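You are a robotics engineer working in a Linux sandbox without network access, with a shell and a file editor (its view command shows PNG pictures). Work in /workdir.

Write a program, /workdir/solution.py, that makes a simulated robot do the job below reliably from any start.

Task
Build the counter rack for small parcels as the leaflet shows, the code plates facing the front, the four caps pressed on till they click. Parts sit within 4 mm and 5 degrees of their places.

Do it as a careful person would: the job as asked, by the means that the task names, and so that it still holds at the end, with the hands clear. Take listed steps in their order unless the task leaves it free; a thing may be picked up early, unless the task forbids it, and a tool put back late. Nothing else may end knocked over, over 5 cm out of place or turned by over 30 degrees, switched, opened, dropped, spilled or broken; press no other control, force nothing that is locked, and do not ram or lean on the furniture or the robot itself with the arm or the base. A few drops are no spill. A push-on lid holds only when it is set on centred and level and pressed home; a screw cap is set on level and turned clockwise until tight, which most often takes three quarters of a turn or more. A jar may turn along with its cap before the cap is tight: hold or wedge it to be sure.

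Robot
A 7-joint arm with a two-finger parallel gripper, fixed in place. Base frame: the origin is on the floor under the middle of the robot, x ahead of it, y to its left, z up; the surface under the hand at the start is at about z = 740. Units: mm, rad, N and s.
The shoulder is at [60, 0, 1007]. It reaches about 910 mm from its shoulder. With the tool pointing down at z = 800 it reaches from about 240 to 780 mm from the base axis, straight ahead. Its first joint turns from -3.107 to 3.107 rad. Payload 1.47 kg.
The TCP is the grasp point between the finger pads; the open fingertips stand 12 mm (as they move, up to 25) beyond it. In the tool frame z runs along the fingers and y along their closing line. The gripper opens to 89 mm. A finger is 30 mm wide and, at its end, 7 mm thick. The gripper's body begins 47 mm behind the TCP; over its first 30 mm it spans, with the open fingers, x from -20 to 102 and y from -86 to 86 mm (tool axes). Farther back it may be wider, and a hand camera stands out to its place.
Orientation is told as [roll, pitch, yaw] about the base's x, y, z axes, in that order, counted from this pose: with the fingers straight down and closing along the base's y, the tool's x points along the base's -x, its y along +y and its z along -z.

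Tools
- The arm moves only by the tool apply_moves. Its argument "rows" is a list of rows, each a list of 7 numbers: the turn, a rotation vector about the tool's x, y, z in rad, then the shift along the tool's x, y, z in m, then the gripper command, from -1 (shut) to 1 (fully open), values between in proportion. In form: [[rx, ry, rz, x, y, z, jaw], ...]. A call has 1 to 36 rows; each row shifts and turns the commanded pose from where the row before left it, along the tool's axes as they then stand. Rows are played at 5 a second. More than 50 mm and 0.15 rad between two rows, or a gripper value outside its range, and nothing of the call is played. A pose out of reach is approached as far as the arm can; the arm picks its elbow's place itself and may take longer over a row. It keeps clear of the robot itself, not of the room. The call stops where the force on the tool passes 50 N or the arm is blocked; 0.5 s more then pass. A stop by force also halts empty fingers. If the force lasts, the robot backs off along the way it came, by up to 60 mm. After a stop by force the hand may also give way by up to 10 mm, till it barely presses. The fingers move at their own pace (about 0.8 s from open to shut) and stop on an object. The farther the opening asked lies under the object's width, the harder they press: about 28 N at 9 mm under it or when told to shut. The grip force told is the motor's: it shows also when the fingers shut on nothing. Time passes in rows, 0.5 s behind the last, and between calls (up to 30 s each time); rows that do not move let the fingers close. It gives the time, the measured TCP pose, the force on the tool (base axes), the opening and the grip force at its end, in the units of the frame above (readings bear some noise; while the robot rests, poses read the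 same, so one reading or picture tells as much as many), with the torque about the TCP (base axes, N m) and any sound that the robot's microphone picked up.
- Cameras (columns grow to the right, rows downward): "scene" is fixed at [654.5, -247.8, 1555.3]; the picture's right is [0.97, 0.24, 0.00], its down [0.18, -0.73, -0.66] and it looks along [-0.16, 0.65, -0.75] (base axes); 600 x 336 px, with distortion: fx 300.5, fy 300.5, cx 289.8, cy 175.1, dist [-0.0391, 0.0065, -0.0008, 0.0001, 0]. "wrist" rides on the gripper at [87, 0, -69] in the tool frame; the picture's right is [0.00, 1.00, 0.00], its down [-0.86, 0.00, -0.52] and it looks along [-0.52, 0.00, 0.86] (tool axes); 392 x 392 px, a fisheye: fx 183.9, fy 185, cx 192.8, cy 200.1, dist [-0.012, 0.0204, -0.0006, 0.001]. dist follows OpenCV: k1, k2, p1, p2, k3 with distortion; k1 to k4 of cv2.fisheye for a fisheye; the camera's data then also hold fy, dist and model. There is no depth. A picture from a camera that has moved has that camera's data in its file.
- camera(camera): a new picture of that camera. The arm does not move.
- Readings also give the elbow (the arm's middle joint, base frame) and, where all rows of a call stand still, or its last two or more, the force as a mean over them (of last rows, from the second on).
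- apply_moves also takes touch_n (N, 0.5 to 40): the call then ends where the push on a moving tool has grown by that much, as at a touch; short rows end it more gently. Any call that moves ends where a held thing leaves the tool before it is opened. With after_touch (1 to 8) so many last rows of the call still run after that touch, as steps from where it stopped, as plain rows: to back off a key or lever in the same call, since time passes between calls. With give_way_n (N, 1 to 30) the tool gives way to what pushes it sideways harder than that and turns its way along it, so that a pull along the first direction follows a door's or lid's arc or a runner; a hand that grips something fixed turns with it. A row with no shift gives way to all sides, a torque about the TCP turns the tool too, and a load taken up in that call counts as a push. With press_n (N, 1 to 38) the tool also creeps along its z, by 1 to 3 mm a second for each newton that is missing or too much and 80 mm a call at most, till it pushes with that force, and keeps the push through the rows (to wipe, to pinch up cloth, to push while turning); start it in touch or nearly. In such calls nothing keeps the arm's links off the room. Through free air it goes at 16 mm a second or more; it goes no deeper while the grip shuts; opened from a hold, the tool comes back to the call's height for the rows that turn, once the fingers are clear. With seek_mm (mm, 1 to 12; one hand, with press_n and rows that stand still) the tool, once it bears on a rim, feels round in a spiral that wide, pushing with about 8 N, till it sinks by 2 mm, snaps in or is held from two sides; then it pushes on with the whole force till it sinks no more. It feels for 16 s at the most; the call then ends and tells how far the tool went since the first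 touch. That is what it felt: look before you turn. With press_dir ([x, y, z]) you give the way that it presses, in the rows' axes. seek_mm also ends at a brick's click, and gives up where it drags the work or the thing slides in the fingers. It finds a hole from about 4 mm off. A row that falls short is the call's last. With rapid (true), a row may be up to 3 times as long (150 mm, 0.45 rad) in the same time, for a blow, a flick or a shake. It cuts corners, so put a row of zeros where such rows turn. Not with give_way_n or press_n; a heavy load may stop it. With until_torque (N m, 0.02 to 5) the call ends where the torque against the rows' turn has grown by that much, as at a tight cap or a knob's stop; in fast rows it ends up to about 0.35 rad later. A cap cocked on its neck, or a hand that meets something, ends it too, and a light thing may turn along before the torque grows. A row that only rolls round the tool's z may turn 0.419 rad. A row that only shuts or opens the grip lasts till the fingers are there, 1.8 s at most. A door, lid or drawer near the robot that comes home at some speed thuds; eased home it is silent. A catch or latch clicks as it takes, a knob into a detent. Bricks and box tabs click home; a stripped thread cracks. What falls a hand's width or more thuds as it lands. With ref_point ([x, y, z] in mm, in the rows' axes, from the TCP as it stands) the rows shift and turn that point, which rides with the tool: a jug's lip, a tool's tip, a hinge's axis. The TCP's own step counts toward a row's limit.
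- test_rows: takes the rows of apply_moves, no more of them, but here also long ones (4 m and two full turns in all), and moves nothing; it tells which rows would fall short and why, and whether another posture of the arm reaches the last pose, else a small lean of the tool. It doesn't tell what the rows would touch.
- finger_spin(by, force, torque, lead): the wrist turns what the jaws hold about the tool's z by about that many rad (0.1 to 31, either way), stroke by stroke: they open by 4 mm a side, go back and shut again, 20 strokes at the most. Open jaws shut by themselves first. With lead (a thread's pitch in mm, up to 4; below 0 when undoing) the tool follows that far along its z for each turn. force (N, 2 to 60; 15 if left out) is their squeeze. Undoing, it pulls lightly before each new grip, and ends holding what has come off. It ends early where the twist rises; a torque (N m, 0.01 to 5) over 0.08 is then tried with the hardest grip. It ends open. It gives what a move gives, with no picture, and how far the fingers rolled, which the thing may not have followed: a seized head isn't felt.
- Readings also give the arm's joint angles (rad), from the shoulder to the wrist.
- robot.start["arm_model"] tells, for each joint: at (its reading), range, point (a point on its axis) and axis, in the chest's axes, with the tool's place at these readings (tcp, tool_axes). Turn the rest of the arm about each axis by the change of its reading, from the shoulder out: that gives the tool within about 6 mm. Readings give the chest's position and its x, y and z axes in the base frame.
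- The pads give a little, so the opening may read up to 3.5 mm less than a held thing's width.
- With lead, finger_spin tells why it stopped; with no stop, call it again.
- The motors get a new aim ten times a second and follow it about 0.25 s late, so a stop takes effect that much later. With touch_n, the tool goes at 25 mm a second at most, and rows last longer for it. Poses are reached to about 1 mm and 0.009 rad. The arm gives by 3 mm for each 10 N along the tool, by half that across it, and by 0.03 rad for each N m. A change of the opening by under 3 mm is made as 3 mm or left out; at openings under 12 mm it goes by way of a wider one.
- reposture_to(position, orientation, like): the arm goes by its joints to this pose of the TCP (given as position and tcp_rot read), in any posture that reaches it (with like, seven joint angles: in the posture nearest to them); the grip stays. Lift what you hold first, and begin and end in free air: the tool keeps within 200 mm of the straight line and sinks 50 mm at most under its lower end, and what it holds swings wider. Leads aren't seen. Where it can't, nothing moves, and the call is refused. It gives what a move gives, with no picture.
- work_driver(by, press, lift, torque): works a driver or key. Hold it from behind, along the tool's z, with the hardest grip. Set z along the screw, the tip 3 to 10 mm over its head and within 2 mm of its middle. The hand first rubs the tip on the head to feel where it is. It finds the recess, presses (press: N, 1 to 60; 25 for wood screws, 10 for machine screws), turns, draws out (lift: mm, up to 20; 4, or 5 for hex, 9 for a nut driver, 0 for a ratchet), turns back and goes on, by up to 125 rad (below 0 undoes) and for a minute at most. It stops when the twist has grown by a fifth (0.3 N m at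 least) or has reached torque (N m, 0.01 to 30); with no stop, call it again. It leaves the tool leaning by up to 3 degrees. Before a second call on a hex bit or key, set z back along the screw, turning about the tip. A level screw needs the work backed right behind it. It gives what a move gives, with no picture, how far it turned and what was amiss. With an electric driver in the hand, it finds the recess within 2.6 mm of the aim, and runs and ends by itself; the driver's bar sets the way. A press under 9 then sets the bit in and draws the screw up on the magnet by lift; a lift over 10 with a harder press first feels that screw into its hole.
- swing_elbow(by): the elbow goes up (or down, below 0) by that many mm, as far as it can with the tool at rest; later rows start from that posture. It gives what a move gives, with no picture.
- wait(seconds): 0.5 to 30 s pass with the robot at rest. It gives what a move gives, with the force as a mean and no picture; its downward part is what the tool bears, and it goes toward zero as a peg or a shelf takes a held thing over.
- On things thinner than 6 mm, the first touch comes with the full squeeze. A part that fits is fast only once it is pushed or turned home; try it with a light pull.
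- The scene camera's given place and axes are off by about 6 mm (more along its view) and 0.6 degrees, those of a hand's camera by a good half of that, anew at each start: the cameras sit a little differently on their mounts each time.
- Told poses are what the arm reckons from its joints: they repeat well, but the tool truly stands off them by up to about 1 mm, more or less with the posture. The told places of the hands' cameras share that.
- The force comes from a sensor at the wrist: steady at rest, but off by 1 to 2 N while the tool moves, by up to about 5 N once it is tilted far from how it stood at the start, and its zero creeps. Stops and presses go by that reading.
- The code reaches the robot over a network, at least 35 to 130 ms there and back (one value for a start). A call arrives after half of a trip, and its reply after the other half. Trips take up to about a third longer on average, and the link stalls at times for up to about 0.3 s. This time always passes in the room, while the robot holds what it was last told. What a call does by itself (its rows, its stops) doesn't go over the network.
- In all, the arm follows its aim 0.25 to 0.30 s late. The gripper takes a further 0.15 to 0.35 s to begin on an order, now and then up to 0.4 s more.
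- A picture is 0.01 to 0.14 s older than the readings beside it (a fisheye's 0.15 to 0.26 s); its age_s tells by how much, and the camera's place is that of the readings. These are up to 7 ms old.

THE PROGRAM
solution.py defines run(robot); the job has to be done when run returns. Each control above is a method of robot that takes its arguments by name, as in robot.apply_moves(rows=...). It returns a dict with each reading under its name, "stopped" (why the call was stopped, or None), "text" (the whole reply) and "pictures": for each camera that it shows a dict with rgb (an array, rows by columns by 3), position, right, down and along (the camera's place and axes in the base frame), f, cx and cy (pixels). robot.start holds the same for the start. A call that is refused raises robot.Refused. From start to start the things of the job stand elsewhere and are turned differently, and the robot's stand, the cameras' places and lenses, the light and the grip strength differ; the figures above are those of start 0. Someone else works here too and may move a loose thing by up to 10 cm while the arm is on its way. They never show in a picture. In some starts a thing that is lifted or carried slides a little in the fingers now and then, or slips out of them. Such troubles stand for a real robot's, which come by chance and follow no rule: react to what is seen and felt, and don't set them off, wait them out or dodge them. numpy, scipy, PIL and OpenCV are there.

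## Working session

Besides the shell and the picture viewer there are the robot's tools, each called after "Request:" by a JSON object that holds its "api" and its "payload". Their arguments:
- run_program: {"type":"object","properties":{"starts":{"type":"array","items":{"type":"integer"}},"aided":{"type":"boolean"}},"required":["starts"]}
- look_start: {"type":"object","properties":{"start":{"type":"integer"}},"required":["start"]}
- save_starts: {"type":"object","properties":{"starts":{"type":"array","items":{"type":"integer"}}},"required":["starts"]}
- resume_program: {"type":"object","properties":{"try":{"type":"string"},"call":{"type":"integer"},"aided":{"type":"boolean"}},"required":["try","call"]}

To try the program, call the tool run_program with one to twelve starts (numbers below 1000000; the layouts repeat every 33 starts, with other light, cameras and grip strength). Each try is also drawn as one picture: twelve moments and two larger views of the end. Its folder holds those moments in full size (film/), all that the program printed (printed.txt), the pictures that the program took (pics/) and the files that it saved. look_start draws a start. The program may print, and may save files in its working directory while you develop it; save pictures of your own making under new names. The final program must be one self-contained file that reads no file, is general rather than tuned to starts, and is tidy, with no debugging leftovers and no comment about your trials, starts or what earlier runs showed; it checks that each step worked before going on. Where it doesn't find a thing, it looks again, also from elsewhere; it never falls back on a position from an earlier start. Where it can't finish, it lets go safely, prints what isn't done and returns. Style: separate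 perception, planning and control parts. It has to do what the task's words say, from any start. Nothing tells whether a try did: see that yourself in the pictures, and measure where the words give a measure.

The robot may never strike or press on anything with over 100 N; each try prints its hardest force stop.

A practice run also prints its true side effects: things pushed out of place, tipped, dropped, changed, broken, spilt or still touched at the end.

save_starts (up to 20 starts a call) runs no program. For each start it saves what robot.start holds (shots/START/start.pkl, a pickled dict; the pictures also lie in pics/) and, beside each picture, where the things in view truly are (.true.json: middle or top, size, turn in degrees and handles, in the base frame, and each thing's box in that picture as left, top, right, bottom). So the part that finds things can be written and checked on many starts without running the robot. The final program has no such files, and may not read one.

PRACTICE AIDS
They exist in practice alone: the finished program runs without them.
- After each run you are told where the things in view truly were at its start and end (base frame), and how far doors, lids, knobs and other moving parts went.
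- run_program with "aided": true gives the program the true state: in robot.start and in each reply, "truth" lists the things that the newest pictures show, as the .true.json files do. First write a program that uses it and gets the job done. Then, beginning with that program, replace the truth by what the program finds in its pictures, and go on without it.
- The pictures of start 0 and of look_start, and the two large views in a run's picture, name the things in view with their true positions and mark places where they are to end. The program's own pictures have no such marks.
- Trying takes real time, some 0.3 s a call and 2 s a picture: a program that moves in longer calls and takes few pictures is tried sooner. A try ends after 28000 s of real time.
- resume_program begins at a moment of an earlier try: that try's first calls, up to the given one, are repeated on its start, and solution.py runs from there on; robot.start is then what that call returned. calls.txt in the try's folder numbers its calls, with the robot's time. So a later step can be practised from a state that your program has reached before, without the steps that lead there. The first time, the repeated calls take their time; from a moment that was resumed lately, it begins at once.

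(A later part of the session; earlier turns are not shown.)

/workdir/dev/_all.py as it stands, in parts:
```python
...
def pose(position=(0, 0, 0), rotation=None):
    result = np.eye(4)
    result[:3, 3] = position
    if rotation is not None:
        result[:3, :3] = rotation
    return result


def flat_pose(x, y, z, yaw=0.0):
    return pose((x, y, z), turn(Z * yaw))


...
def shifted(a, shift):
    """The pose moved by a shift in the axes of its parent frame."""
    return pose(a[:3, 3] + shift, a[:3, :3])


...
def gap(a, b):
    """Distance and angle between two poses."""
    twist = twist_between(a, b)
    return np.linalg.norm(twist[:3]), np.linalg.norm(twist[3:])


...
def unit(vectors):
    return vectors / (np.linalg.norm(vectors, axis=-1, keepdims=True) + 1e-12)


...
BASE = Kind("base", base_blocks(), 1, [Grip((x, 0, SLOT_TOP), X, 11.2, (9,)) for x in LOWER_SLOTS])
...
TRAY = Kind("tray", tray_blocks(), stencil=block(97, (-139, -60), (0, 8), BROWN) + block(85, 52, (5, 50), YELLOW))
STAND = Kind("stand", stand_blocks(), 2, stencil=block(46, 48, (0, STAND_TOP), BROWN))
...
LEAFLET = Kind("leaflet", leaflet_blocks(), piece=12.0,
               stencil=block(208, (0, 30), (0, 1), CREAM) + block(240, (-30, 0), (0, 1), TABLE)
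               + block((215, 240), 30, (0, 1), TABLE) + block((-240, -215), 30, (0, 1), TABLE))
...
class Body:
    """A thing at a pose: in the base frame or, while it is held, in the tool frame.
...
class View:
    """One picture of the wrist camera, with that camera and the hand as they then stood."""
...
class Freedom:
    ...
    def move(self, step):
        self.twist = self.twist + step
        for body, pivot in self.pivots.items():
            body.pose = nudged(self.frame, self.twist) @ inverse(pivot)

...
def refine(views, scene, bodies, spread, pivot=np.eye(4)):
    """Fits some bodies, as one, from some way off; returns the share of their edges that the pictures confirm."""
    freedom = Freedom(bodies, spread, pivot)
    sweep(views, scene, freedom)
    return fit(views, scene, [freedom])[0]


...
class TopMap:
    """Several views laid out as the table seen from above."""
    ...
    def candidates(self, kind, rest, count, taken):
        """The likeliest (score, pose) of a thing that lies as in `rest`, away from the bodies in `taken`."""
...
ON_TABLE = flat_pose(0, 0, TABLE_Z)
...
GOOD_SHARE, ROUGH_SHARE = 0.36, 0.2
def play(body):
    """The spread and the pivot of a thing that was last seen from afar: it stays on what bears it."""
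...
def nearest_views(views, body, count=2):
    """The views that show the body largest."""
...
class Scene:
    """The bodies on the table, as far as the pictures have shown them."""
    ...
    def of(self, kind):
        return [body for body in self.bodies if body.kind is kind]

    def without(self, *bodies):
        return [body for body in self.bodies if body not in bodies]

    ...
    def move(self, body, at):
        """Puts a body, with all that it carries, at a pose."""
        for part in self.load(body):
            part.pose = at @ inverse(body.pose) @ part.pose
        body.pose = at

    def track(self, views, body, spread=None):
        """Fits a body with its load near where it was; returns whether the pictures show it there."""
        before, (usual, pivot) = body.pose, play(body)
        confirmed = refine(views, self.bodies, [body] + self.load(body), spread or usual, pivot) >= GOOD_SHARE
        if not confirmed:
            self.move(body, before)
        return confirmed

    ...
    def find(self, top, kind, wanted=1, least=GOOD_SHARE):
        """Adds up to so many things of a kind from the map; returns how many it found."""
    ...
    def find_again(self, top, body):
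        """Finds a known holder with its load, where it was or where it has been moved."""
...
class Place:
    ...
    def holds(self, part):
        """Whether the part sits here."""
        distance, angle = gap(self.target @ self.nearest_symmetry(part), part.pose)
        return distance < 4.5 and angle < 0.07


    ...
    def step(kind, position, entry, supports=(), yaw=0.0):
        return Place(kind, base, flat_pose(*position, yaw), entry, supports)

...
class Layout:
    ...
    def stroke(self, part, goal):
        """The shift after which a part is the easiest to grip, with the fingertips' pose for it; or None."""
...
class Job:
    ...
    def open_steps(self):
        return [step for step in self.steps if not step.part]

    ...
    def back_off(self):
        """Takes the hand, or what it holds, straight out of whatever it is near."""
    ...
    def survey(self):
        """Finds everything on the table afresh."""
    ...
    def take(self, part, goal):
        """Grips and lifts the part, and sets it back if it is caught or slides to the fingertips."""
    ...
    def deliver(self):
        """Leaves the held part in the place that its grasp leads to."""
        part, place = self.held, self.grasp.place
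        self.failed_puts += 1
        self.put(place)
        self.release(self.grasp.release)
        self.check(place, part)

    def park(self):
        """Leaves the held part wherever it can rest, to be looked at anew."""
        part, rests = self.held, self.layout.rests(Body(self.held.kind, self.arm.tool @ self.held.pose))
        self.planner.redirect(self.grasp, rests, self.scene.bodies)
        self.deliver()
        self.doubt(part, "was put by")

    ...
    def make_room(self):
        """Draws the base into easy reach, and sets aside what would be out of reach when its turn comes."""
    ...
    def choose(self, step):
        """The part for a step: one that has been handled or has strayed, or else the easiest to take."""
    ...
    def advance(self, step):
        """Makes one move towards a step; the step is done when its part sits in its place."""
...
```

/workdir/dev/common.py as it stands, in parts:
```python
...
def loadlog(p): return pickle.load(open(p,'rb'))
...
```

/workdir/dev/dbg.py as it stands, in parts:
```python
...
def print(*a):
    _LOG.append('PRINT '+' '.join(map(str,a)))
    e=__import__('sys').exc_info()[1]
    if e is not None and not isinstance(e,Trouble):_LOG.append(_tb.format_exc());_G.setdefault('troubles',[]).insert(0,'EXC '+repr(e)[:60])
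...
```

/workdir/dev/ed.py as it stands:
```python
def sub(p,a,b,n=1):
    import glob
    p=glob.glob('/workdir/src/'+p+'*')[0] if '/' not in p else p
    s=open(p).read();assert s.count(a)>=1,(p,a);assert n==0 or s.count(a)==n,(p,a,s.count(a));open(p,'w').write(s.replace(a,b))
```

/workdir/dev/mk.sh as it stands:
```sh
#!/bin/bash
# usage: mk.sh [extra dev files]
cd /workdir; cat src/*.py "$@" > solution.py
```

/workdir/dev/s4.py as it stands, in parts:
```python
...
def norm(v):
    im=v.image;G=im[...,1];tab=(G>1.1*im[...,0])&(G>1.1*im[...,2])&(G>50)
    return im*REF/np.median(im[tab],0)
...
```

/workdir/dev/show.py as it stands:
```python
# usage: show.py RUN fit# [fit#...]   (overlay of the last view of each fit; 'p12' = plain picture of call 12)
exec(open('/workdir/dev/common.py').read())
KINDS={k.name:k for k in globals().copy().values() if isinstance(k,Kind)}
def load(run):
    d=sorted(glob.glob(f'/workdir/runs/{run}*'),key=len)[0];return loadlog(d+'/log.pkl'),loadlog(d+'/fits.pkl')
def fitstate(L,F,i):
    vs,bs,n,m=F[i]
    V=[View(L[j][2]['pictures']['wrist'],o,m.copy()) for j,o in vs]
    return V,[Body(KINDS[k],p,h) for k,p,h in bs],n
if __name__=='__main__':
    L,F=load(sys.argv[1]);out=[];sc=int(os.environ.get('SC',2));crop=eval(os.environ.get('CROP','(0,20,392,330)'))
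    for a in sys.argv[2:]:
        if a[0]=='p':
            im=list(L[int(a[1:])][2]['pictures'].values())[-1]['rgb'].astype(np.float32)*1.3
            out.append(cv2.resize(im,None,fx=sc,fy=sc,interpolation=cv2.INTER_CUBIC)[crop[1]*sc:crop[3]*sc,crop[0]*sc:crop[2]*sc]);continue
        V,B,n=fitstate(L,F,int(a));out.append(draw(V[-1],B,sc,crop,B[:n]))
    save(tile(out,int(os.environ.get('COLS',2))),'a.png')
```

```bash
cd /workdir; python - <<'E'
import sys
sys.path.insert(0,'/workdir/dev')
from ed import sub
sub('45','''        before = body.pose
        starts = [min((at @ flat_pose(0, 0, 0, k * np.pi / 2) for k in range(4)), key=lambda at: gap(at, before)[1])
                  for _, at in top.candidates(body.kind, ON_TABLE, 3, self.without(body, *self.load(body)))]
        for start in [before] + starts:
            self.move(body, start)
            if self.track(nearest_views(top.views, body), body):
                return
        self.move(body, before)
''','''        if self.track(nearest_views(top.views, body), body):
            return
        before, together, finds = body.pose, [body] + self.load(body), [(GOOD_SHARE, body.pose)]
        starts = [min((at @ flat_pose(0, 0, 0, k * np.pi / 2) for k in range(4)), key=lambda at: gap(at, before)[1])
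                  for _, at in top.candidates(body.kind, ON_TABLE, 3, self.without(*together))]
        for start, spread in itertools.product([before] + starts, (ASTRAY, np.divide(ASTRAY, 3))):
            self.move(body, start)
            views = nearest_views(top.views, body)
            refine(views, self.bodies, together, spread)
            finds.append((refine(views, self.bodies, together, *play(body)), body.pose))
        self.move(body, max(finds, key=lambda find: find[0])[1])
''')
sub('45','''ASKEW = ''','''ASTRAY = (20.0, 20.0, 0.2, 0.001, 0.001, 0.08)
ASKEW = ''')
sub('80','''        part = self.held or self.choose(step)
        self.arm.heard = ""
        if self.held and self.failed_puts > 1:
            self.park()
        elif self.held or not step.holds(part):
            if not self.held:
                self.take(part, step)
            self.deliver()
        if part.kind is step.kind and step.holds(part):
''','''        part, self.arm.heard = self.choose(step), ""
        if not step.holds(part):
            self.take(part, step)
            self.deliver()
        if step.holds(part):
''')
sub('80','''                if not self.surveyed:
                    self.back_off()
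                    self.survey()
                    if not self.held:
                        self.make_room()
                    self.surveyed = True
                self.advance(self.open_steps[0])
''','''                if not self.surveyed:
                    self.take_stock()
                self.advance(self.open_steps[0])
''')
sub('80','''    def build(self):
''','''    def take_stock(self):
        """Frees the hand and looks at everything; with a part still in the hand only if that could not be put by."""
        self.back_off()
        if not self.held or self.failed_puts > 1:
            self.survey()
        if self.held:
            self.park()
        self.make_room()
        self.surveyed = True

    def build(self):
''')
sub('65','''        self.planner, self.scene, self.random = planner, scene, np.random.default_rng(0)
''','''        self.planner, self.scene, self.strokes = planner, scene, []
''')
sub('65','''            jam = 0
            for distance''','''            jam = 0
            vain = sum(max(0, way @ unit(shift)) ** 6 for at, shift in self.strokes if np.linalg.norm(part.middle - at) < 8)
            for distance''')
sub('65','''                    yield hemmed + 25 * jam + remote + distance / 500 + self.random.uniform(0, 0.1), jam, way * distance
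''','''                    yield hemmed + 25 * jam + remote + 2 * vain + distance / 500, jam, way * distance
''')
sub('80','''            if stroke:
                self.slide''','''            if stroke:
                self.layout.strokes.append((part.middle, stroke[0]))
                self.slide''')
E
cat >> dev/t_c.py <<'E'
E
cat > dev/t_c.py <<'E'
exec(open('/workdir/dev/show.py').read().split("if __name__")[0])
d='/workdir/runs/041_start9';L=loadlog(d+'/log.pkl');S=loadlog(d+'/states.pkl');H=loadlog(d+'/hunts.pkl')
def scene(k):
    s=S[k];sc=Scene();B=sc.bodies=[Body(KINDS[n],p) for n,p,_ in s['bodies']]
    for b,(_,_,c) in zip(B,s['bodies']):b.carrier=None if c is None else B[c]
    sc.table=np.unpackbits(s['table'])[:450*300].reshape(450,300);return sc,s['mount']
for hi in (6,8,11):
    h=H[hi];k=max(k for k in S if k<=h['views'][0][0]);sc,m=scene(k)
    V=[View(L[j][2]['pictures']['wrist'],o,m.copy()) for j,o in h['views']][:5]
    base=sc.of(BASE)[0];top=TopMap(V,sc.table);t=time.time();sc.find_again(top,base);print(base.pose[:3,3],time.time()-t)
    for kind in (TRAY,STAND,LEAFLET):
        b=sc.of(kind)[0];p=b.pose;sc.move(b,shifted(p@flat_pose(0,0,0,.2),[40,-60,0]));t=time.time();sc.find_again(top,b);print('  ',kind.name,gap(p,b.pose),round(time.time()-t))
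E
python dev/t_c.py
```

```text
[464.83 386.1  739.52] 36.95105195045471
   tray (np.float64(0.16873269572784397), np.float64(0.0006893850146310828)) 9
   stand (np.float64(0.4936430600705631), np.float64(0.006336946258652664)) 3
   leaflet (np.float64(1.0868131900705387), np.float64(0.0028912977890560073)) 4
[465.12 386.27 739.29] 32.95405459403992
   tray (np.float64(39.98111720675092), np.float64(0.000822330911017008)) 10
   stand (np.float64(0.16660929890627232), np.float64(0.006739223919889937)) 4
   leaflet (np.float64(72.11102550927974), np.float64(0.20000000000000012)) 4
[464.59 384.9  739.55] 35.544333696365356
   tray (np.float64(0.4875485641468159), np.float64(0.002243156635388587)) 10
   stand (np.float64(0.6228135189631517), np.float64(0.008325835460570887)) 4
   leaflet (np.float64(0.7380903534459169), np.float64(0.002318568859869772)) 5
```

```bash
cd /workdir; python - <<'E'
import sys
sys.path.insert(0,'/workdir/dev')
from ed import sub
sub('45','''        for start, spread in itertools.product([before] + starts, (ASTRAY, np.divide(ASTRAY, 3))):
''','''        for start, spread in itertools.product([before] + starts, np.outer((1, 0.35, 0.1), ASTRAY)):
''')
E
sed -i 's/for hi in (6,8,11)/for hi in (8,)/' dev/t_c.py; python dev/t_c.py; cat src/42_hunt.py | sed -n '69,152p'
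```

```text
[465.12 386.27 739.29] 51.90002727508545
   tray (np.float64(39.98111720675092), np.float64(0.000822330911017008)) 13
   stand (np.float64(0.16796616217685031), np.float64(0.0075585786153037965)) 5
   leaflet (np.float64(72.11102550927974), np.float64(0.20000000000000012)) 4

class Hunt:
    """Finds how a part lies: first by the traces that it covers in several views, then by its edges."""

    SEEDS, CLIMBERS, STEPS, ROUNDS, FINALISTS = 4000, 60, 50, 16, 6

    def __init__(self, views, kind, bodies, table):
        self.views, self.kind, self.shape, self.bodies = views, kind, kind.shape, bodies
        self.relief = Relief([body for body in bodies if body.kind is not LEAFLET], 4)
        self.traces = [Trace(view, kind, bodies, table) for view in views]
        self.levers = 1.5 * np.sqrt((self.shape.core ** 2).mean(0) @ (1 - np.eye(3)))
        self.random = np.random.default_rng(0)

    def blend(self, values, points):
        """The mean of one value for each view, the views that are near the points counting most."""
        weights = np.array([trace.weight(points) for trace in self.traces])
        return (np.array(values) * weights).sum(0) / (weights.sum(0) + 2e-6)

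    def scores(self, middles, rotations):
        """How much trace the part covers in each pose, less a toll for sinking into the table or floating."""
        points = middles[..., None, :] + self.shape.core @ np.swapaxes(rotations, -1, -2)
        faces, covered = unit(1 / (self.shape.high - self.shape.low)), []
        for trace in self.traces:
            sight = unit(middles - trace.eye)[..., None, :] @ rotations
            covered.append(trace.at(points).mean(-1) * (np.abs(sight[..., 0, :]) @ faces + 0.5) / 1.5)
        sunk = (TABLE_Z - points[..., 2].min(-1)).clip(0)
        afloat = (self.relief.heights(points).min(-1) - 6).clip(0)
        return self.blend(covered, middles) - 0.03 * sunk - 0.004 * afloat

    def seeds(self, spots):
        """Poses of all sorts that each cover a strong trace."""
        random, count = self.random, self.SEEDS
        odds = self.blend([trace.at(spots) for trace in self.traces], spots).clip(0.01) ** 2
        leans = random.normal(size=(count, 3)) * random.choice([0, 0.3], (count, 1))
        rotations = turn(np.outer(random.uniform(-np.pi, np.pi, count), Z)) @ turn(leans) @ random.choice(FACES_UP, count)
        inner = rotations @ random.choice(self.shape.core, count)[..., None]
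        return random.choice(spots, count, p=odds / odds.sum()) - inner[..., 0], rotations

    def distinct(self, middles, rotations, apart, count):
        """The best of the poses, such that no two take up nearly the same room."""
        stretch = (rotations * (self.shape.high - self.shape.low) / 2) @ rotations.swapaxes(1, 2)
        marks, order, kept = np.c_[middles, stretch.reshape(-1, 9)], np.argsort(-self.scores(middles, rotations)), []
        while len(order) and len(kept) < count:
            kept.append(order[0])
            order = order[np.linalg.norm(marks[order] - marks[order[0]], axis=1) > apart]
        return middles[kept], rotations[kept]

    def climb(self, middles, rotations):
        """Betters each pose by random steps that grow ever smaller."""
        rows = np.arange(len(middles))
        for spread in np.geomspace(10, 0.6, self.ROUNDS):
            steps = self.random.normal(size=(len(rows), self.STEPS, 6)) * spread
            steps *= self.random.random(steps.shape) < 0.45
            steps[:, 0] = 0
            moved = middles[:, None] + (rotations[:, None] @ steps[..., :3, None])[..., 0]
            turned = rotations[:, None] @ turn((steps[..., 3:] / self.levers).reshape(-1, 3)).reshape(len(rows), -1, 3, 3)
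            best = self.scores(moved, turned).argmax(1)
            middles, rotations = moved[rows, best], turned[rows, best]
        return middles, rotations

    def judge(self, at, spread):
        """The merit of a pose and the part in it, once it is fitted to the edges; it cannot be inside another body."""
        part = Body(self.kind, at)
        views = nearest_views(self.views, part, 4)
        freedom = Freedom([part], np.r_[1, 1, 1, 1 / self.levers] * spread, pose(self.shape.middle))
        sweep(views, self.bodies, freedom)
        share = fit(views, self.bodies, [freedom], windows=(4.0, 2.5, 1.5))[0]
        core = apply(part.pose, self.shape.core + self.shape.middle)
        inside = np.any([body.shape.contains(apply(inverse(body.pose), core)) for body in self.bodies], 0).mean()
        return share + self.scores(part.middle, part.pose[:3, :3]) - 2 * max(0, inside - 0.3), part

    def parts(self, around, radius, likely):
        """The (merit, part) found within a radius of a point or in some likely poses, the best first."""
        starts = [(apply(at, self.shape.middle), at[:3, :3]) for at in likely]
        starts = [start for start in starts if np.linalg.norm((start[0] - around)[:2]) < radius and self.scores(*start) > -0.1]
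        spots = np.concatenate([trace.spots(self.random, around, radius) for trace in self.traces])
        if len(spots):
            climbed = self.climb(*self.distinct(*self.seeds(spots), self.shape.size / 6, self.CLIMBERS))
            for middle, rotation in zip(*self.distinct(*climbed, self.shape.size / 10, self.FINALISTS)):
                starts += [(middle, rotation), (middle, levelled(rotation))]
        return sorted((self.judge(pose(*start) @ pose(-self.shape.middle), 2.0) for start in starts),
                      key=lambda entry: -entry[0])

    def right_way_round(self, found, last):
```

```bash
cd /workdir && dev/mk.sh && python dev/lint.py; wc -l src/* solution.py; ls -d */ | head -80
```

```text
UNUSED G run
attrs never read set()
unknown attrs {'choice', 'Refused', 'reposture_to', 'apply_moves', 'default_rng', 'start', 'permutation', 'uniform', 'swing_elbow'}
unused local candidates score
unused local candidates score
long []
   196 src/10_geometry.py
   260 src/20_parts.py
   185 src/30_camera.py
   148 src/35_fit.py
   115 src/40_search.py
   169 src/42_hunt.py
   198 src/45_scene.py
    61 src/50_kinematics.py
    59 src/55_steps.py
   327 src/60_planner.py
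   169 src/65_layout.py
   104 src/70_arm.py
   524 src/80_job.py
  2515 solution.py
  5030 total
dev/
pics/
runs/
shots/
src/
src_v1/
start0/
```

```bash
cd /workdir && cat src/80_job.py
```

```text
# ======================================================================================
# Control: the job
# ======================================================================================


class Trouble(Exception):
    """A step did not go as planned."""


class Job:
    """Builds the rack, step by step."""

    TURNS_PER_STEP = 24
    SURE_MERIT, FAIR_MERIT = 0.75, 0.5

    def __init__(self, robot):
        self.arm = Arm(robot)
        self.mishaps = (Trouble, robot.Refused, ArithmeticError, LookupError, ValueError, cv2.error)
        self.planner = Planner(Kinematics(robot.start))
        self.scene = Scene()
        self.layout = Layout(self.planner, self.scene)
        self.steps, self.strays = [], []
        self.held = self.grasp = None
        self.plates_read = self.parts_found = self.surveyed = self.felt_odd = False
        self.overviews = self.missed_grips = self.failed_puts = 0

    @property
    def base(self):
        return self.scene.of(BASE)[0]

    @property
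    def open_steps(self):
        return [step for step in self.steps if not step.part]

    # ---- moving -------------------------------------------------------------------------

    def hand_points(self, sag=0.0):
        """Points all over the hand and what it holds, also as that would hang after a slide."""
        points = hand_shape(round(max(self.arm.opening, self.arm.jaw))).skin
        if not self.held:
            return points
        held = apply(self.held.pose, self.held.shape.skin)
        return np.r_[points, held, held - sag * self.arm.aim[2, :3]]

    def let_go(self):
        """Notes that the held part no longer rides with the hand, and returns it."""
        part, self.held = self.held, None
        part.pose, part.held = self.arm.tool @ part.pose, False
        return part

    def feel(self, tools, **options):
        """Moves, and makes sure that the part is still in the hand; returns why the arm stopped, or None."""
        stopped = self.arm.follow(tools, **options)
        if self.held and (self.arm.opening < self.grasp.grip.width / 2 or "left the tool" in (stopped or "")):
            lost = self.let_go()
            self.scene.lose(lost)
            self.arm.set_jaw(self.grasp.opening)
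            self.arm.follow([shifted(self.arm.aim, Z * 50)], step=12)
            raise Trouble(f"the {lost.kind.name} slipped out of the fingers")
        return stopped

    def move(self, tools, **options):
        stopped = self.feel(tools, **options)
        if stopped:
            raise Trouble(f"the arm was stopped: {stopped}")

    def way_to(self, goal, room):
        """The poses that lead to the goal, or to that much room over it.

        A held part goes high enough to slide in the fingers, unless that takes it close to the table's edge.
        """
        inland, ways = self.layout.room([]) if self.held else None, []
        for sag in (min(self.grasp.depth, 25), 0) if self.held else (0,):
            points = self.hand_points(sag)
            end = Relief(self.scene.bodies, room).lifted(goal, points, room) if room else goal
            legs = self.planner.route(self.arm.aim, end, self.scene.bodies, points, inland)
            if legs is not None:
                ways.append([tool for leg in legs for tool in leg + leg[-1:]] or [end])
        if not ways:
            raise Trouble("there is no free way for the arm")
        return max(ways, key=lambda way: min(inland(np.array(way)[:, :3, 3]).min() // 40, 3) if inland else 0)

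    def straighten(self):
        """Takes the hand up into free air, without turning it if it will not turn, and the arm into its usual posture."""
        arm, planner = self.arm, self.planner
        for radius, yaw in ((460, 0), (560, 0), (460, 1.2), (460, -1.2), (360, 0)):
            high = planner.tools([planner.state(arm.aim)[0], radius, 1090, np.pi + yaw, 0, 0])[0]
            if self.feel(self.way_to(high, 80)):
                self.feel([shifted(arm.aim, Z * max(0, 1130 - arm.aim[2, 3]))], step=20)
            goal = shifted(high, Z * max(0, (arm.tool - high)[2, 3]))
            if arm.tool[2, 3] > 1040 and arm.take_posture(goal, planner.kinematics.solve([goal])[0][0]):
                return

    def travel(self, goal, room=None):
        """Goes to the goal; once more, from its usual posture, if the arm turns over or falls short on the way."""
        arm, stopped = self.arm, None
        for _ in range(2):
            if arm.elbow_aside and not arm.turned_over:
                arm.raise_elbow()
            if arm.turned_over or stopped:
                self.straighten()
            stopped = self.feel(self.way_to(goal, room))
            if stopped != OUT_OF_REACH and (stopped or not arm.turned_over):
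                break
        if stopped:
            raise Trouble(f"the arm was stopped: {stopped}")

    def look_from(self, tool, room=None):
        self.travel(tool, room)
        return self.arm.look()

    def look_from_each(self, tools, room, least):
        """Pictures from as many of the poses as the arm can get to."""
        views = []
        for tool in tools:
            with contextlib.suppress(Trouble):
                views.append(self.look_from(tool, room))
        if len(views) < least:
            raise Trouble("the arm cannot get a view")
        return views

    def look_round(self, point, height):
        """Pictures of a point from four sides, with the hand at least that high."""
        bearing, radius = self.planner.state(pose(point, FINGERS_DOWN))[:2]
        states = [[bearing, np.clip(radius, 320, 620), height, np.pi + yaw, 0, 0] for yaw in (-2.3, -0.8, 0.8, 2.3)]
        return self.look_from_each(self.planner.tools(states), 22, 2)

    def back_off(self):
        """Takes the hand, or what it holds, straight out of whatever it is near."""
        arm = self.arm
        if not self.held and self.grasp and arm.jaw == 0:
            arm.set_jaw(self.grasp.opening)
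        way = Z if self.held else -arm.aim[:3, 2]
        lift = np.clip(8 - Relief(self.scene.bodies, 4).clearance(arm.aim, self.hand_points()), 0, 110 if self.held else 50)
        self.feel([shifted(arm.aim, way * lift)], step=10)

    # ---- finding ------------------------------------------------------------------------

    def overview(self):
        """Pictures straight down from an arc over the table; each overview takes another arc than the last."""
        radius, height, lead = ((500, 1150, 0), (560, 1140, -8), (460, 1170, -16))[self.overviews % 3]
        self.overviews += 1
        bearings = np.radians(np.array([-28, 2, 32, 60, 88]) + lead)
        if self.planner.kinematics.bearing(self.arm.aim) > bearings[2]:
            bearings = bearings[::-1]
        tools = self.planner.tools([[bearing, radius, height, np.pi / 2, 0.54, 0] for bearing in bearings])
        return self.look_from_each(tools @ pose(-CAMERA_MOUNT[:3, 3]), None, 4)

    def survey(self):
        """Finds everything on the table afresh."""
        scene = self.scene
        if not self.held:
            self.arm.jaw = MAX_OPENING
        views = self.overview()
        if not self.steps:
            for kind in scene.find_holders(TopMap(views)):
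                raise Trouble(f"the {kind.name} was not found")
            views += self.calibrate(views)
            self.steps = leaflet_steps(self.base)
        top = TopMap(views, scene.table)
        scene.confirm_holders(top)
        if not self.plates_read:
            self.read_plates()
        if self.parts_found:
            scene.confirm_loose(top)
        else:
            scene.find_parts(top)
        self.parts_found = True
        for kind in scene.missing() if not self.held else ():
            self.hunt(kind, top)

    def calibrate(self, overview):
        """Looks at the base from all round to learn the camera's mount and which side is the front."""
        base, around = self.base, self.scene.without(self.base)
        views = self.look_round(base.middle, 860)
        calibrate(views + nearest_views(overview, base), around, base)
        sides = [Body(BASE, base.pose @ side) for side in (np.eye(4), HALF_TURN)]
        base.pose = max(sides, key=lambda side: fit(views, around, [Freedom([side], STANDING)])[0]).pose
        calibrate(views + nearest_views(overview, base), around, base)
        if min(fit([view], around, [Freedom([Body(BASE, base.pose)], SETTLED)])[0] for view in views) < GOOD_SHARE:
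            self.arm.mount[:] = 0
            raise Trouble("the base is not where it was seen")
        return views

    def read_plates(self):
        """Looks at the faces of the code plates in the tray."""
        tray = self.scene.of(TRAY)[0]
        tools = [tray.pose @ flat_pose(0, TRAY_POCKETS[0][1], 130, yaw) @ pose(rotation=FINGERS_DOWN)
                 for yaw in (QUARTER, -QUARTER)]
        view = self.look_from(tools[self.planner.strain(tools).argmin()])
        if not (self.scene.track([view], tray) and self.scene.read_plates(view, tray)):
            raise Trouble("the code plates were not made out")
        self.plates_read = True

    def hunt(self, kind, top):
        """Looks for a part that may lie anywhere and anyhow, till a find is sure; else it takes the likeliest."""
        merit, part = 0, None
        for find in self.finds(kind, top):
            merit, part = max((merit, part), find, key=lambda entry: entry[0])
            if merit > self.SURE_MERIT:
                break
        if merit > self.FAIR_MERIT:
            self.scene.bodies.append(part)
            self.strays.append(part)

    def likely_poses(self, kind, top):
        """Where a part may well be: in a holder, in its place, under where it was last, or on a patch of its colour."""
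        places = self.layout.holder_places(Body(kind, np.eye(4))) + self.open_steps[:1]
        poses = [place.target for place in places if place.kind is kind]
        if kind in self.scene.last_seen:
            poses += self.layout.landings(self.scene.last_seen[kind])
        return poses + [at for lie in kind.lies for _, at in top.candidates(kind, kind.lying(lie), 2, self.scene.bodies)]

    def finds(self, kind, top):
        """Examines the places where a part seems to be: as seen from afar first, then from over where it was last."""
        scene, overview, views = self.scene, top.views, top.views
        last, likely, tried = scene.last_seen.get(kind, self.base), self.likely_poses(kind, top), []
        for radius in (220, 2000):
            for merit, guess in Hunt(views, kind, scene.bodies, scene.table).parts(last.middle, radius, likely)[:6]:
                if merit > 0.3 and all(np.linalg.norm(guess.middle - spot) > 40 for spot in tried):
                    tried.append(guess.middle)
                    yield self.examine(guess, last, overview, likely)
            views = overview + self.look_round(last.middle, 1010) if radius < 2000 else views

    def examine(self, guess, last, overview, likely):
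        """Looks at a guessed part from all round; returns the merit and the part as it is then found."""
        scene = self.scene
        scene.bodies.append(guess)
        try:
            views = self.look_round(guess.middle, guess.middle[2] + 95)
        finally:
            scene.bodies.remove(guess)
        hunt = Hunt(views + nearest_views(overview, guess), guess.kind, scene.bodies, scene.table)
        found = hunt.parts(guess.middle, guess.shape.size / 2 + 20, likely + [guess.pose])
        return hunt.right_way_round(found[0][1], last) if found else (0, None)

    # ---- taking a part ------------------------------------------------------------------

    def plan(self, part, goal):
        """The grasp for the next move of a part to its goal; a part that defies the fingers is slid elsewhere first."""
        grasp = self.layout.next_grasp(part, goal, goal in self.steps)[1]
        if (grasp is None or self.missed_grips > 2) and goal in self.steps and part.carrier is None:
            stroke, self.missed_grips = self.layout.stroke(part, goal), 0
            if stroke:
                self.layout.strokes.append((part.middle, stroke[0]))
                self.slide(part, *stroke)
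                self.doubt(part, "had to be slid")
        if grasp is None:
            raise Trouble(f"the {part.kind.name} cannot be gripped where it is")
        return grasp

    def slide(self, part, shift, tool, on_top):
        """Draws a part along under the shut fingertips, or pushes it ahead of them."""
        arm = self.arm
        arm.jaw, self.grasp = 0, None
        self.travel(tool @ pose(-Z * Planner.HOVER))
        self.move([tool @ pose(-Z * 18)], step=15)
        touched = arm.follow([tool @ pose(Z * 8 * on_top)], step=3, touch_n=2 if on_top else 4)
        start, pressing = arm.tool, dict(press_n=3, press_dir=(-arm.aim[2, :3]).tolist()) if touched else {}
        arm.follow([shifted(arm.aim, shift)], step=4, touch_n=12 if touched else 6, **pressing)
        part.pose = shifted(part.pose, (arm.tool - start)[:3, 3] * [1, 1, 0])
        arm.aim = arm.tool
        arm.follow([arm.aim @ pose(-Z * Planner.HOVER)], step=12)

    def approach(self, part, goal):
        """Brings the open hand over the part and looks at it from there."""
        for _ in range(3):
            self.grasp, before = self.plan(part, goal), part.pose
            self.arm.jaw = self.grasp.opening
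            view = self.look_from(self.grasp.withdrawn(part.pose, Planner.HOVER))
            if not self.scene.track([view], part):
                self.doubt(part, "is not where it was seen")
            if part.kind in KIT:
                weigh_flips([view], self.scene.bodies, part)
            distance, angle = gap(before, part.pose)
            if distance < 5 and angle < 0.06:
                return
        self.doubt(part, "does not keep still")

    def doubt(self, part, what):
        """Gives up what was known of a part, so that it is looked for anew."""
        if part.kind in KIT:
            self.scene.lose(part)
        raise Trouble(f"the {part.kind.name} {what}")

    def grip(self, part, goal):
        """Shuts the fingers on the part; at the edges of a flat one they first feel for what it lies on."""
        self.approach(part, goal)
        arm, grasp, width = self.arm, self.grasp, self.grasp.grip.width
        tool = part.pose @ grasp.tool
        self.move([grasp.withdrawn(part.pose, 8)], step=20)
        free = not arm.follow([tool], step=5, touch_n=5) or gap(arm.tool, tool)[0] < 3.5
        if free and grasp.grip.on_edges:
            growth = fingertip_reach(width) - fingertip_reach(grasp.opening)
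            slope = abs(tool[2, 1]) * (grasp.opening - width) / 2
            arm.follow([tool @ pose(Z * (growth + 4 - slope))], step=1, touch_n=3)
            arm.follow([arm.aim @ pose(Z * (slope - growth))], step=2)
        if free:
            arm.set_jaw(0)
        if not (free and max(width - 4, width / 2) < arm.opening < width + 2.5):
            self.planner.failures.append(tool)
            self.missed_grips += 1
            arm.set_jaw(grasp.opening)
            arm.follow([grasp.withdrawn(part.pose, 25)], step=10)
            self.doubt(part, "did not come between the fingers")

    def take(self, part, goal):
        """Grips and lifts the part, and sets it back if it is caught or slides to the fingertips."""
        arm = self.arm
        self.grip(part, goal)
        lift = self.planner.rise(part.shape, part.pose, Relief(self.scene.without(part), 8)) + 4
        start = arm.aim
        part.pose = self.grasp.hold = self.grasp.between_pads(inverse(arm.tool) @ part.pose)
        part.held, part.carrier, self.held = True, None, part
        self.missed_grips = self.failed_puts = 0
        self.strays.append(part)
        caught = self.feel([shifted(start, Z * lift)], step=12, touch_n=10)
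        slid = refine_held(arm.look(), self.scene.bodies, part, self.grasp)
        if caught or slid > 3 and bite_of(part, self.grasp, -arm.tool[2, :3]) < 6:
            self.planner.failures += [start] * bool(caught)
            self.feel([start], step=5, touch_n=4)
            self.release(self.grasp.opening)
            self.doubt(part, "was caught" if caught else "slid in the fingers")

    def release(self, opening):
        """Opens the fingers and draws them back."""
        arm, grasp = self.arm, self.grasp
        if self.held:
            self.let_go()
        arm.set_jaw(opening)
        self.move([arm.aim @ pose(-Z * (grasp.depth + 25) / np.cos(grasp.tilt))], step=15)

    # ---- putting a part in a place ------------------------------------------------------

    def align(self, place, views):
        """Fits the holder and the held part in the pictures; returns the tool pose that seats the part."""
        part, bodies = self.held, self.scene.bodies
        if place.holder and not self.scene.track(views, place.holder, STANDING):
            raise Trouble(f"the {place.holder.kind.name} is not where it was seen")
        if place.supports:
            fit(views, bodies, [Freedom([support.part], SEATED) for support in place.supports])
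        refine_held(views[-1], bodies, part, self.grasp)
        return place.target @ self.grasp.symmetry @ inverse(part.pose)

    def put(self, place):
        """Brings the held part over a place by sight and lowers it by feel; one that will not go in may be foot up."""
        arm, part = self.arm, self.held
        seat = place.target @ self.grasp.symmetry
        goal, rise = seat @ inverse(part.pose), self.planner.rise(part.shape, seat, Relief(self.scene.bodies, 8))
        inward = goal[:3, 1] * -np.sign(goal[:2, 1] @ goal[:2, 3])
        asides = [shifted(goal, Z * rise + inward * distance) for distance in (30, -30, 0)]
        views = [self.look_from(asides[np.isfinite(self.planner.strain(asides)).argmax()], 12)]
        goal = self.align(place, views)
        self.move([shifted(goal, Z * max(rise, arm.aim[2, 3] - goal[2, 3]))], step=15)
        for offset in ((0, 0), (0, 0), (0, 1.2), (0, -1.2), (1.5, 0), (-1.5, 0)):
            self.feel([shifted(goal, Z * (place.entry + 6))], step=5, touch_n=4)
            goal = self.align(place, views + [arm.look()]) @ pose((*offset, 0))
            self.feel([shifted(goal, Z * (place.entry + 4))], step=5, touch_n=4)
            if self.lower(place, goal) or not place.holder:
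                return
            self.move([shifted(arm.aim, Z * max(4, goal[2, 3] + place.entry + 6 - arm.aim[2, 3]))], step=10)
        if place in self.steps:
            part.leads[1::2] -= 2
            raise Trouble(f"the {part.kind.name} does not go into its place")
        self.lower(place, goal)

    def lower(self, place, goal):
        """Lowers the held part by feel; returns whether it went in, allowing for a slide that was missed or overrated."""
        arm, slid = self.arm, max(0.0, -goal[2, :3] @ (self.held.pose @ self.grasp.tool)[:3, 3])
        arm.heard = ""
        for force, pace in ((3, 4), (12, 2)):
            self.feel([shifted(goal, -Z * (7 + slid))], step=pace, touch_n=force)
            height = arm.tool[2, 3] - goal[2, 3]
            if height < 2 or height > place.entry - 1.5:
                break
        inside = height < np.clip(place.entry - 3, 3.5, max(3.5, self.grasp.depth))
        if inside and place.kind is CAP and place.holder and "snap" not in arm.heard:
            self.feel([shifted(arm.aim, -Z * 25)], step=2, touch_n=22)
        self.felt_odd = abs(height) > 3 and place.kind is not CAP
        return inside

    def check(self, place, part):
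        """Looks whether the part that was let go sits in its place; from all round if it felt odd or may be reversed."""
        scene, part.pose, view = self.scene, place.target @ self.grasp.symmetry, self.arm.look()
        if place in self.steps:
            rack = Freedom([self.base] + scene.load(self.base), SETTLED)
            seen = fit([view], scene.bodies, [Freedom([part], SEATED), rack])[0] > 0.3 and place.holds(part)
        else:
            part.carrier = place.holder
            seen = scene.track([view], part)
        if seen and (self.felt_odd and place in self.steps or part.leads[1:].min() < 0.5):
            views, twin = self.look_round(part.middle, part.middle[2] + 95), Body(part.kind, part.pose)
            refine(views, scene.without(part), [twin], ASKEW, pose(part.shape.middle))
            seen = place.holds(twin) or place not in self.steps
            weigh_flips(views, scene.bodies, part)
        if not seen:
            self.doubt(part, "does not sit where it was put")

    def deliver(self):
        """Leaves the held part in the place that its grasp leads to."""
        part, place = self.held, self.grasp.place
        self.failed_puts += 1
        self.put(place)
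        self.release(self.grasp.release)
        self.check(place, part)

    def park(self):
        """Leaves the held part wherever it can rest, to be looked at anew."""
        part, rests = self.held, self.layout.rests(Body(self.held.kind, self.arm.tool @ self.held.pose))
        self.planner.redirect(self.grasp, rests, self.scene.bodies)
        self.deliver()
        self.doubt(part, "was put by")

    def press(self, step, cap):
        """Presses a cap that sits on its post with the shut fingertips, till it clicks or proves to be home."""
        arm = self.arm
        self.grasp = grasp = self.planner.grasp(cap, CAP_TOP, step, self.scene.bodies)[1]
        if grasp is None:
            raise Trouble("the cap cannot be reached")
        arm.jaw, arm.heard, home = 0, "", step.target @ step.nearest_symmetry(cap)
        self.travel(grasp.withdrawn(home, 20))
        self.feel([shifted(home @ grasp.tool, Z * 12), shifted(home @ grasp.tool, -Z * 15)], step=2, touch_n=24)
        height = (arm.tool - home @ grasp.tool)[2, 3]
        self.move([shifted(arm.aim, Z * 30)], step=10)
        if "snap" not in arm.heard and abs(height) > 2:
            self.doubt(cap, "does not click home")

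    # ---- making room --------------------------------------------------------------------

    def set_aside(self, part, seat, later):
        """Moves a part to a free place, if there is one, from which it can be taken to its seat when its turn comes."""
        place = self.layout.free_place(part, seat, later)
        if place:
            self.take(part, place)
            self.deliver()

    def make_room(self):
        """Draws the base into easy reach, and sets aside what would be out of reach when its turn comes."""
        base = self.base
        at, blocking = self.layout.base_place(base)
        goal = Place(BASE, None, at)
        if at is not base.pose and self.planner.grasp(base, BASE.grips, goal, self.scene.bodies)[1]:
            for part in blocking:
                self.set_aside(part, *self.layout.turns(self.steps, base, at)[part])
            self.grip(base, goal)
            self.move([self.arm.aim, shifted(self.arm.aim, np.r_[(at - base.pose)[:2, 3], 0])], step=4)
            self.scene.move(base, at)
            self.release(self.grasp.release)
            if not self.scene.track([self.arm.look()], base):
                raise Trouble("the base is not where it was drawn")
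        for part in self.layout.turns(self.steps, base, base.pose):
            seat, later = self.layout.turns(self.steps, base, base.pose)[part]
            if part.kind is not self.open_steps[0].kind and self.layout.awkward(part, seat, later):
                self.set_aside(part, seat, later)

    # ---- the whole job ------------------------------------------------------------------

    def choose(self, step):
        """The part for a step: one that has been handled or has strayed, or else the easiest to take."""
        spare = [part for part in self.scene.of(step.kind) if part.carrier is not self.base]
        if not spare or step.kind in self.scene.missing() and step.kind in self.scene.last_seen:
            raise Trouble(f"a {step.kind.name} was not found")
        strays = [part for part in spare if part in self.strays]
        return strays[-1] if strays else min(
            spare, key=lambda part: np.linalg.norm(part.middle - self.base.middle) / 500
            + self.planner.grasp(part, part.kind.grips, step, self.scene.bodies)[0])

    def advance(self, step):
        """Makes one move towards a step; the step is done when its part sits in its place."""
        part, self.arm.heard = self.choose(step), ""
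        if not step.holds(part):
            self.take(part, step)
            self.deliver()
        if step.holds(part):
            if part.kind is CAP and "snap" not in self.arm.heard:
                self.press(step, part)
            step.part, step.symmetry, part.carrier = part, step.nearest_symmetry(part), self.base

    def take_stock(self):
        """Frees the hand and looks at everything; with a part still in the hand only if that could not be put by."""
        self.back_off()
        if not self.held or self.failed_puts > 1:
            self.survey()
        if self.held:
            self.park()
        self.make_room()
        self.surveyed = True

    def build(self):
        """Works through the steps; after any trouble it backs off, looks at everything again and goes on."""
        turns = collections.Counter()
        while (self.open_steps or not self.steps) and turns[len(self.open_steps)] < self.TURNS_PER_STEP:
            turns[len(self.open_steps)] += 1
            try:
                if not self.surveyed:
                    self.take_stock()
                self.advance(self.open_steps[0])
            except self.mishaps as trouble:
                print(f"Looking again: {trouble}.")
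                self.surveyed = False

    def finish(self):
        """Leaves the hand empty and clear of the rack, and tells how far the job got."""
        for action in (self.back_off, lambda: self.held and self.park(), self.set_down, self.back_off,
                       lambda: self.travel(self.planner.tools([0.7, 380, 1080, np.pi, 0, 0])[0])):
            with contextlib.suppress(*self.mishaps):
                action()
        if self.steps and not self.open_steps:
            print("The rack is built.")
        else:
            print("Not fitted: " + (", ".join(step.kind.name for step in self.open_steps) or "any part") + ".")

    def set_down(self):
        """Lowers what the hand still holds onto whatever is under it, and lets go."""
        if self.held:
            self.feel([shifted(self.arm.aim, Z * (TABLE_Z - self.arm.aim[2, 3]))], step=5, touch_n=4)
            self.release(self.grasp.opening)


def run(robot):
    job = Job(robot)
    job.build()
    job.finish()
```

```bash
cd /workdir && dev/mk.sh dev/dbg.py && cat dev/dbg.py | head -80 && cat dev/t_real.py && ls runs | tail -5
```

```text
# ---- development hooks ----
import pickle as _pickle, traceback as _tb, time as _time
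_pr=print
def print(*a):
    _LOG.append('PRINT '+' '.join(map(str,a)))
    e=__import__('sys').exc_info()[1]
    if e is not None and not isinstance(e,Trouble):_LOG.append(_tb.format_exc());_G.setdefault('troubles',[]).insert(0,'EXC '+repr(e)[:60])
np.set_printoptions(precision=1,suppress=True,linewidth=200)
_LOG=[];_FITS=[];_G={}
def _p(*a):
    _LOG.append(f"[{len(_G['rec'].log)-1:3d} {_G['job'].arm.reading.get('clock',0):5.0f}] "+' '.join(str(x) for x in a))
class _Rec:
    def __init__(s,robot):
        s._r=robot;s.start=dict(robot.start);s.Refused=robot.Refused
        if 'wrist' not in s.start.get('pictures',{}):s.start['pictures']=robot.camera(camera='wrist')['pictures']
        s.log=[('start',{},s.start)]
    def __getattr__(s,name):
        f=getattr(s._r,name)
        def call(**kw):
            r=f(**kw);s.log.append((name,kw,r));return r
        return call
def _tw(t): return '('+' '.join(f'{v:.1f}' for v in t[:3])+' | '+' '.join(f'{v:.1f}' for v in np.degrees(t[3:]))+')'
_fit=fit
def fit(views,scene,freedoms,*a,**k):
    r=_fit(views,scene,freedoms,*a,**k)
    if _G.get('verbose'):
        _FITS.append(([(v.index,round(v.opening)) for v in views],[(b.kind.name,b.pose,b.held) for b in list(dict.fromkeys([b for f in freedoms for b in f.bodies]+list(scene)))],sum(len(f.bodies) for f in freedoms),views[0].mount.copy()))
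        _p(f'  fit#{len(_FITS)-1}',*[f"{f.bodies[0].kind.name}{'*'*f.bodies[0].held} {s:.2f} {_tw(f.twist)};" for f,s in zip(freedoms,r)])
    return r
_vi=View.__init__
def _vinit(s,picture,opening,mount):
    _vi(s,picture,opening,mount);s.index=len(_G['rec'].log)-1;s.opening=opening
View.__init__=_vinit
_follow=Arm.follow
def _fol(s,tools,**k):
    r=_follow(s,tools,**k)
    if _G.get('verbose') and (r or 'touch_n' in k):
        _p('  follow',k,'stop:',str(r)[11:17]+str(r)[19:40] if r else None,'left',_tw(twist_between(tools[-1],s.tool)) if len(tools) else '','F',s.force,'w',s.opening,s.reading.get('heard',''))
    return r
Arm.follow=_fol
def _wrap(cls,name,after):
    f=getattr(cls,name)
    def g(s,*a,**k):
        r=f(s,*a,**k);after(s,r,*a,**k);return r
    setattr(cls,name,g)
def _aft_survey(s,r):
    _G['verbose']=True
    if s.overviews==1:_p('mount',_tw(s.arm.mount),'offset',s.arm.offset)
    _p('SURVEY',*[f"{b.kind.name[:7]} {b.middle[0]:.0f},{b.middle[1]:.0f},{b.middle[2]:.0f} {np.degrees(yaw_of(b.pose)):.0f}/{np.degrees(lean_of(b.pose)):.0f};" for b in s.scene.bodies if b.carrier is None or 'plate' in b.kind.name])
_wrap(Job,'survey',_aft_survey)
def _pl(p): return 'step' if p in _G['job'].steps else (p.holder.kind.name if p.holder else 'table')+str(np.round(p.target[:3,3]))+' up'+str(np.round(p.target[2,:3],1))
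def _aft_approach(s,r,part,goal):
    g=s.grasp;t=part.pose@g.tool
    _p('GRASP',part.kind.name,'at',g.grip.at[:3,3],'out',g.grip.at[:3,2],'w',g.grip.width,'tilt',round(np.degrees(g.tilt)),'slant',round(np.degrees(np.arccos(-t[2,2]))),'depth',round(g.depth,1),'open',g.opening,'->',_pl(g.place))
_wrap(Job,'approach',_aft_approach)
_wrap(Job,'take',lambda s,r,*a,**k:_p('TOOK',s.held.kind.name,'w',s.arm.opening,'F',s.arm.force,'q',np.array(s.arm.reading['joint angles'])[[2,6]]))
_wrap(Job,'lower',lambda s,r,step,goal:_p('LOWER',step.kind.name,r,'height %.1f'%(s.arm.tool[2,3]-goal[2,3]),'q',np.array(s.arm.reading['joint angles'])[[2,6]],s.arm.heard.strip()))
_STATES={};_HUNTS=[]
def _state(s):
    B=s.scene.bodies;ix=lambda b:None if b is None else B.index(b)
    return dict(bodies=[(b.kind.name,b.pose,ix(b.carrier)) for b in B],leads=[b.leads.copy() for b in B],steps=[(ix(t.part),t.symmetry) for t in s.steps],mount=s.arm.mount.copy(),offsets=s.arm.offsets[-9:],table=np.packbits(s.scene.table),shape=s.scene.table.shape,last={k.name:v.pose for k,v in s.scene.last_seen.items()},strays=[ix(b) for b in s.strays if b in B],surveyed=s.surveyed)
def _aft_adv(s,r,step):
    if step.part:_p('SEATED',step.kind.name,_tw(twist_between(s.base.pose@step.seat,step.part.pose@inverse(step.symmetry))))
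    _STATES[len(_G['rec'].log)-1]=_state(s)
_wrap(Job,'advance',_aft_adv)
_wrap(Job,'back_off',lambda s,r:s.parts_found and not s.held and _STATES.__setitem__(len(_G['rec'].log)-1,_state(s)))
_wrap(Job,'set_aside',lambda s,r,part,*a:_p('SET ASIDE',part.kind.name,part.middle))
_wrap(Job,'slide',lambda s,r,part,shift,tool,top:_p('SLIDE',part.kind.name,shift,'drag' if top else 'push','slant',round(np.degrees(np.arccos(-tool[2,2])))))
_wrap(Job,'press',lambda s,r,*a:_p('PRESSED',s.arm.heard))
_wrap(Arm,'raise_elbow',lambda s,r:_p('ELBOW',np.array(s.reading['joint angles'])[2]))
_wrap(Arm,'take_posture',lambda s,r,t,j:(_p('POSTURE',r,np.array(s.reading['joint angles']),s.reading['stopped']),_G.setdefault('troubles',[]).append('posture')))
def _hb(e): return f"{e[0]:.2f} {e[1].middle.round()} up{e[1].pose[:3,2]}"
def _aft_parts(h,r,around,radius,likely):
    _HUNTS.append(dict(views=[(v.index,round(v.opening)) for v in h.views],kind=h.kind.name,bodies=[(b.kind.name,b.pose,b.held) for b in h.bodies],mount=h.views[0].mount.copy(),table=np.packbits(_G['job'].scene.table),around=around,radius=radius,likely=likely,found=[(m,b.pose) for m,b in r]))
    _p(f'  hunt#{len(_HUNTS)-1}',h.kind.name,'r',round(radius),'; '.join(_hb(e) for e in r[:3]))
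_wrap(Hunt,'parts',_aft_parts)
_wrap(Hunt,'right_way_round',lambda h,r,p,last:(_HUNTS[-1].update(final=r[1].pose,last=last.pose),_p('  EXAMINED',_hb(r))))
_wf=weigh_flips
import glob,re,sys
n=0;tries=0
for d in sorted(glob.glob('/workdir/runs/0[3-9]*_start*')):
    if d.split('/')[-1]<sys.argv[1]:continue
    try:lines=open(d+'/log.txt').read().split('\n')
    except:continue
    if not any('mount' in l for l in lines[:6]):continue
    tries+=1
    for i,l in enumerate(lines):
        if 'TROUBLE' in l and 'slipped out' in l and not any('FORCED' in x for x in lines[i-3:i]):
            n+=1
            row=re.search(r'row (\d+)',lines[i-1]);ex=next((x for x in lines[i:] if 'EXAMINED' in x),'')
            j=next((k for k in range(i,len(lines)) if 'SEATED' in lines[k]),None)
            tr=sum('TROUBLE' in x for x in lines[i+1:j])
            print(d[-11:].strip('s/').replace('start',''),l.split('the ')[1][:9],'row',row and row[1],re.sub(r'\s+',' ',ex.split('EXAMINED')[-1]).replace('. ',' '),'ok' if j else 'FAIL',tr or '')
print(n,tries)
041_start48
041_start49
041_start51
041_start7
041_start9
```

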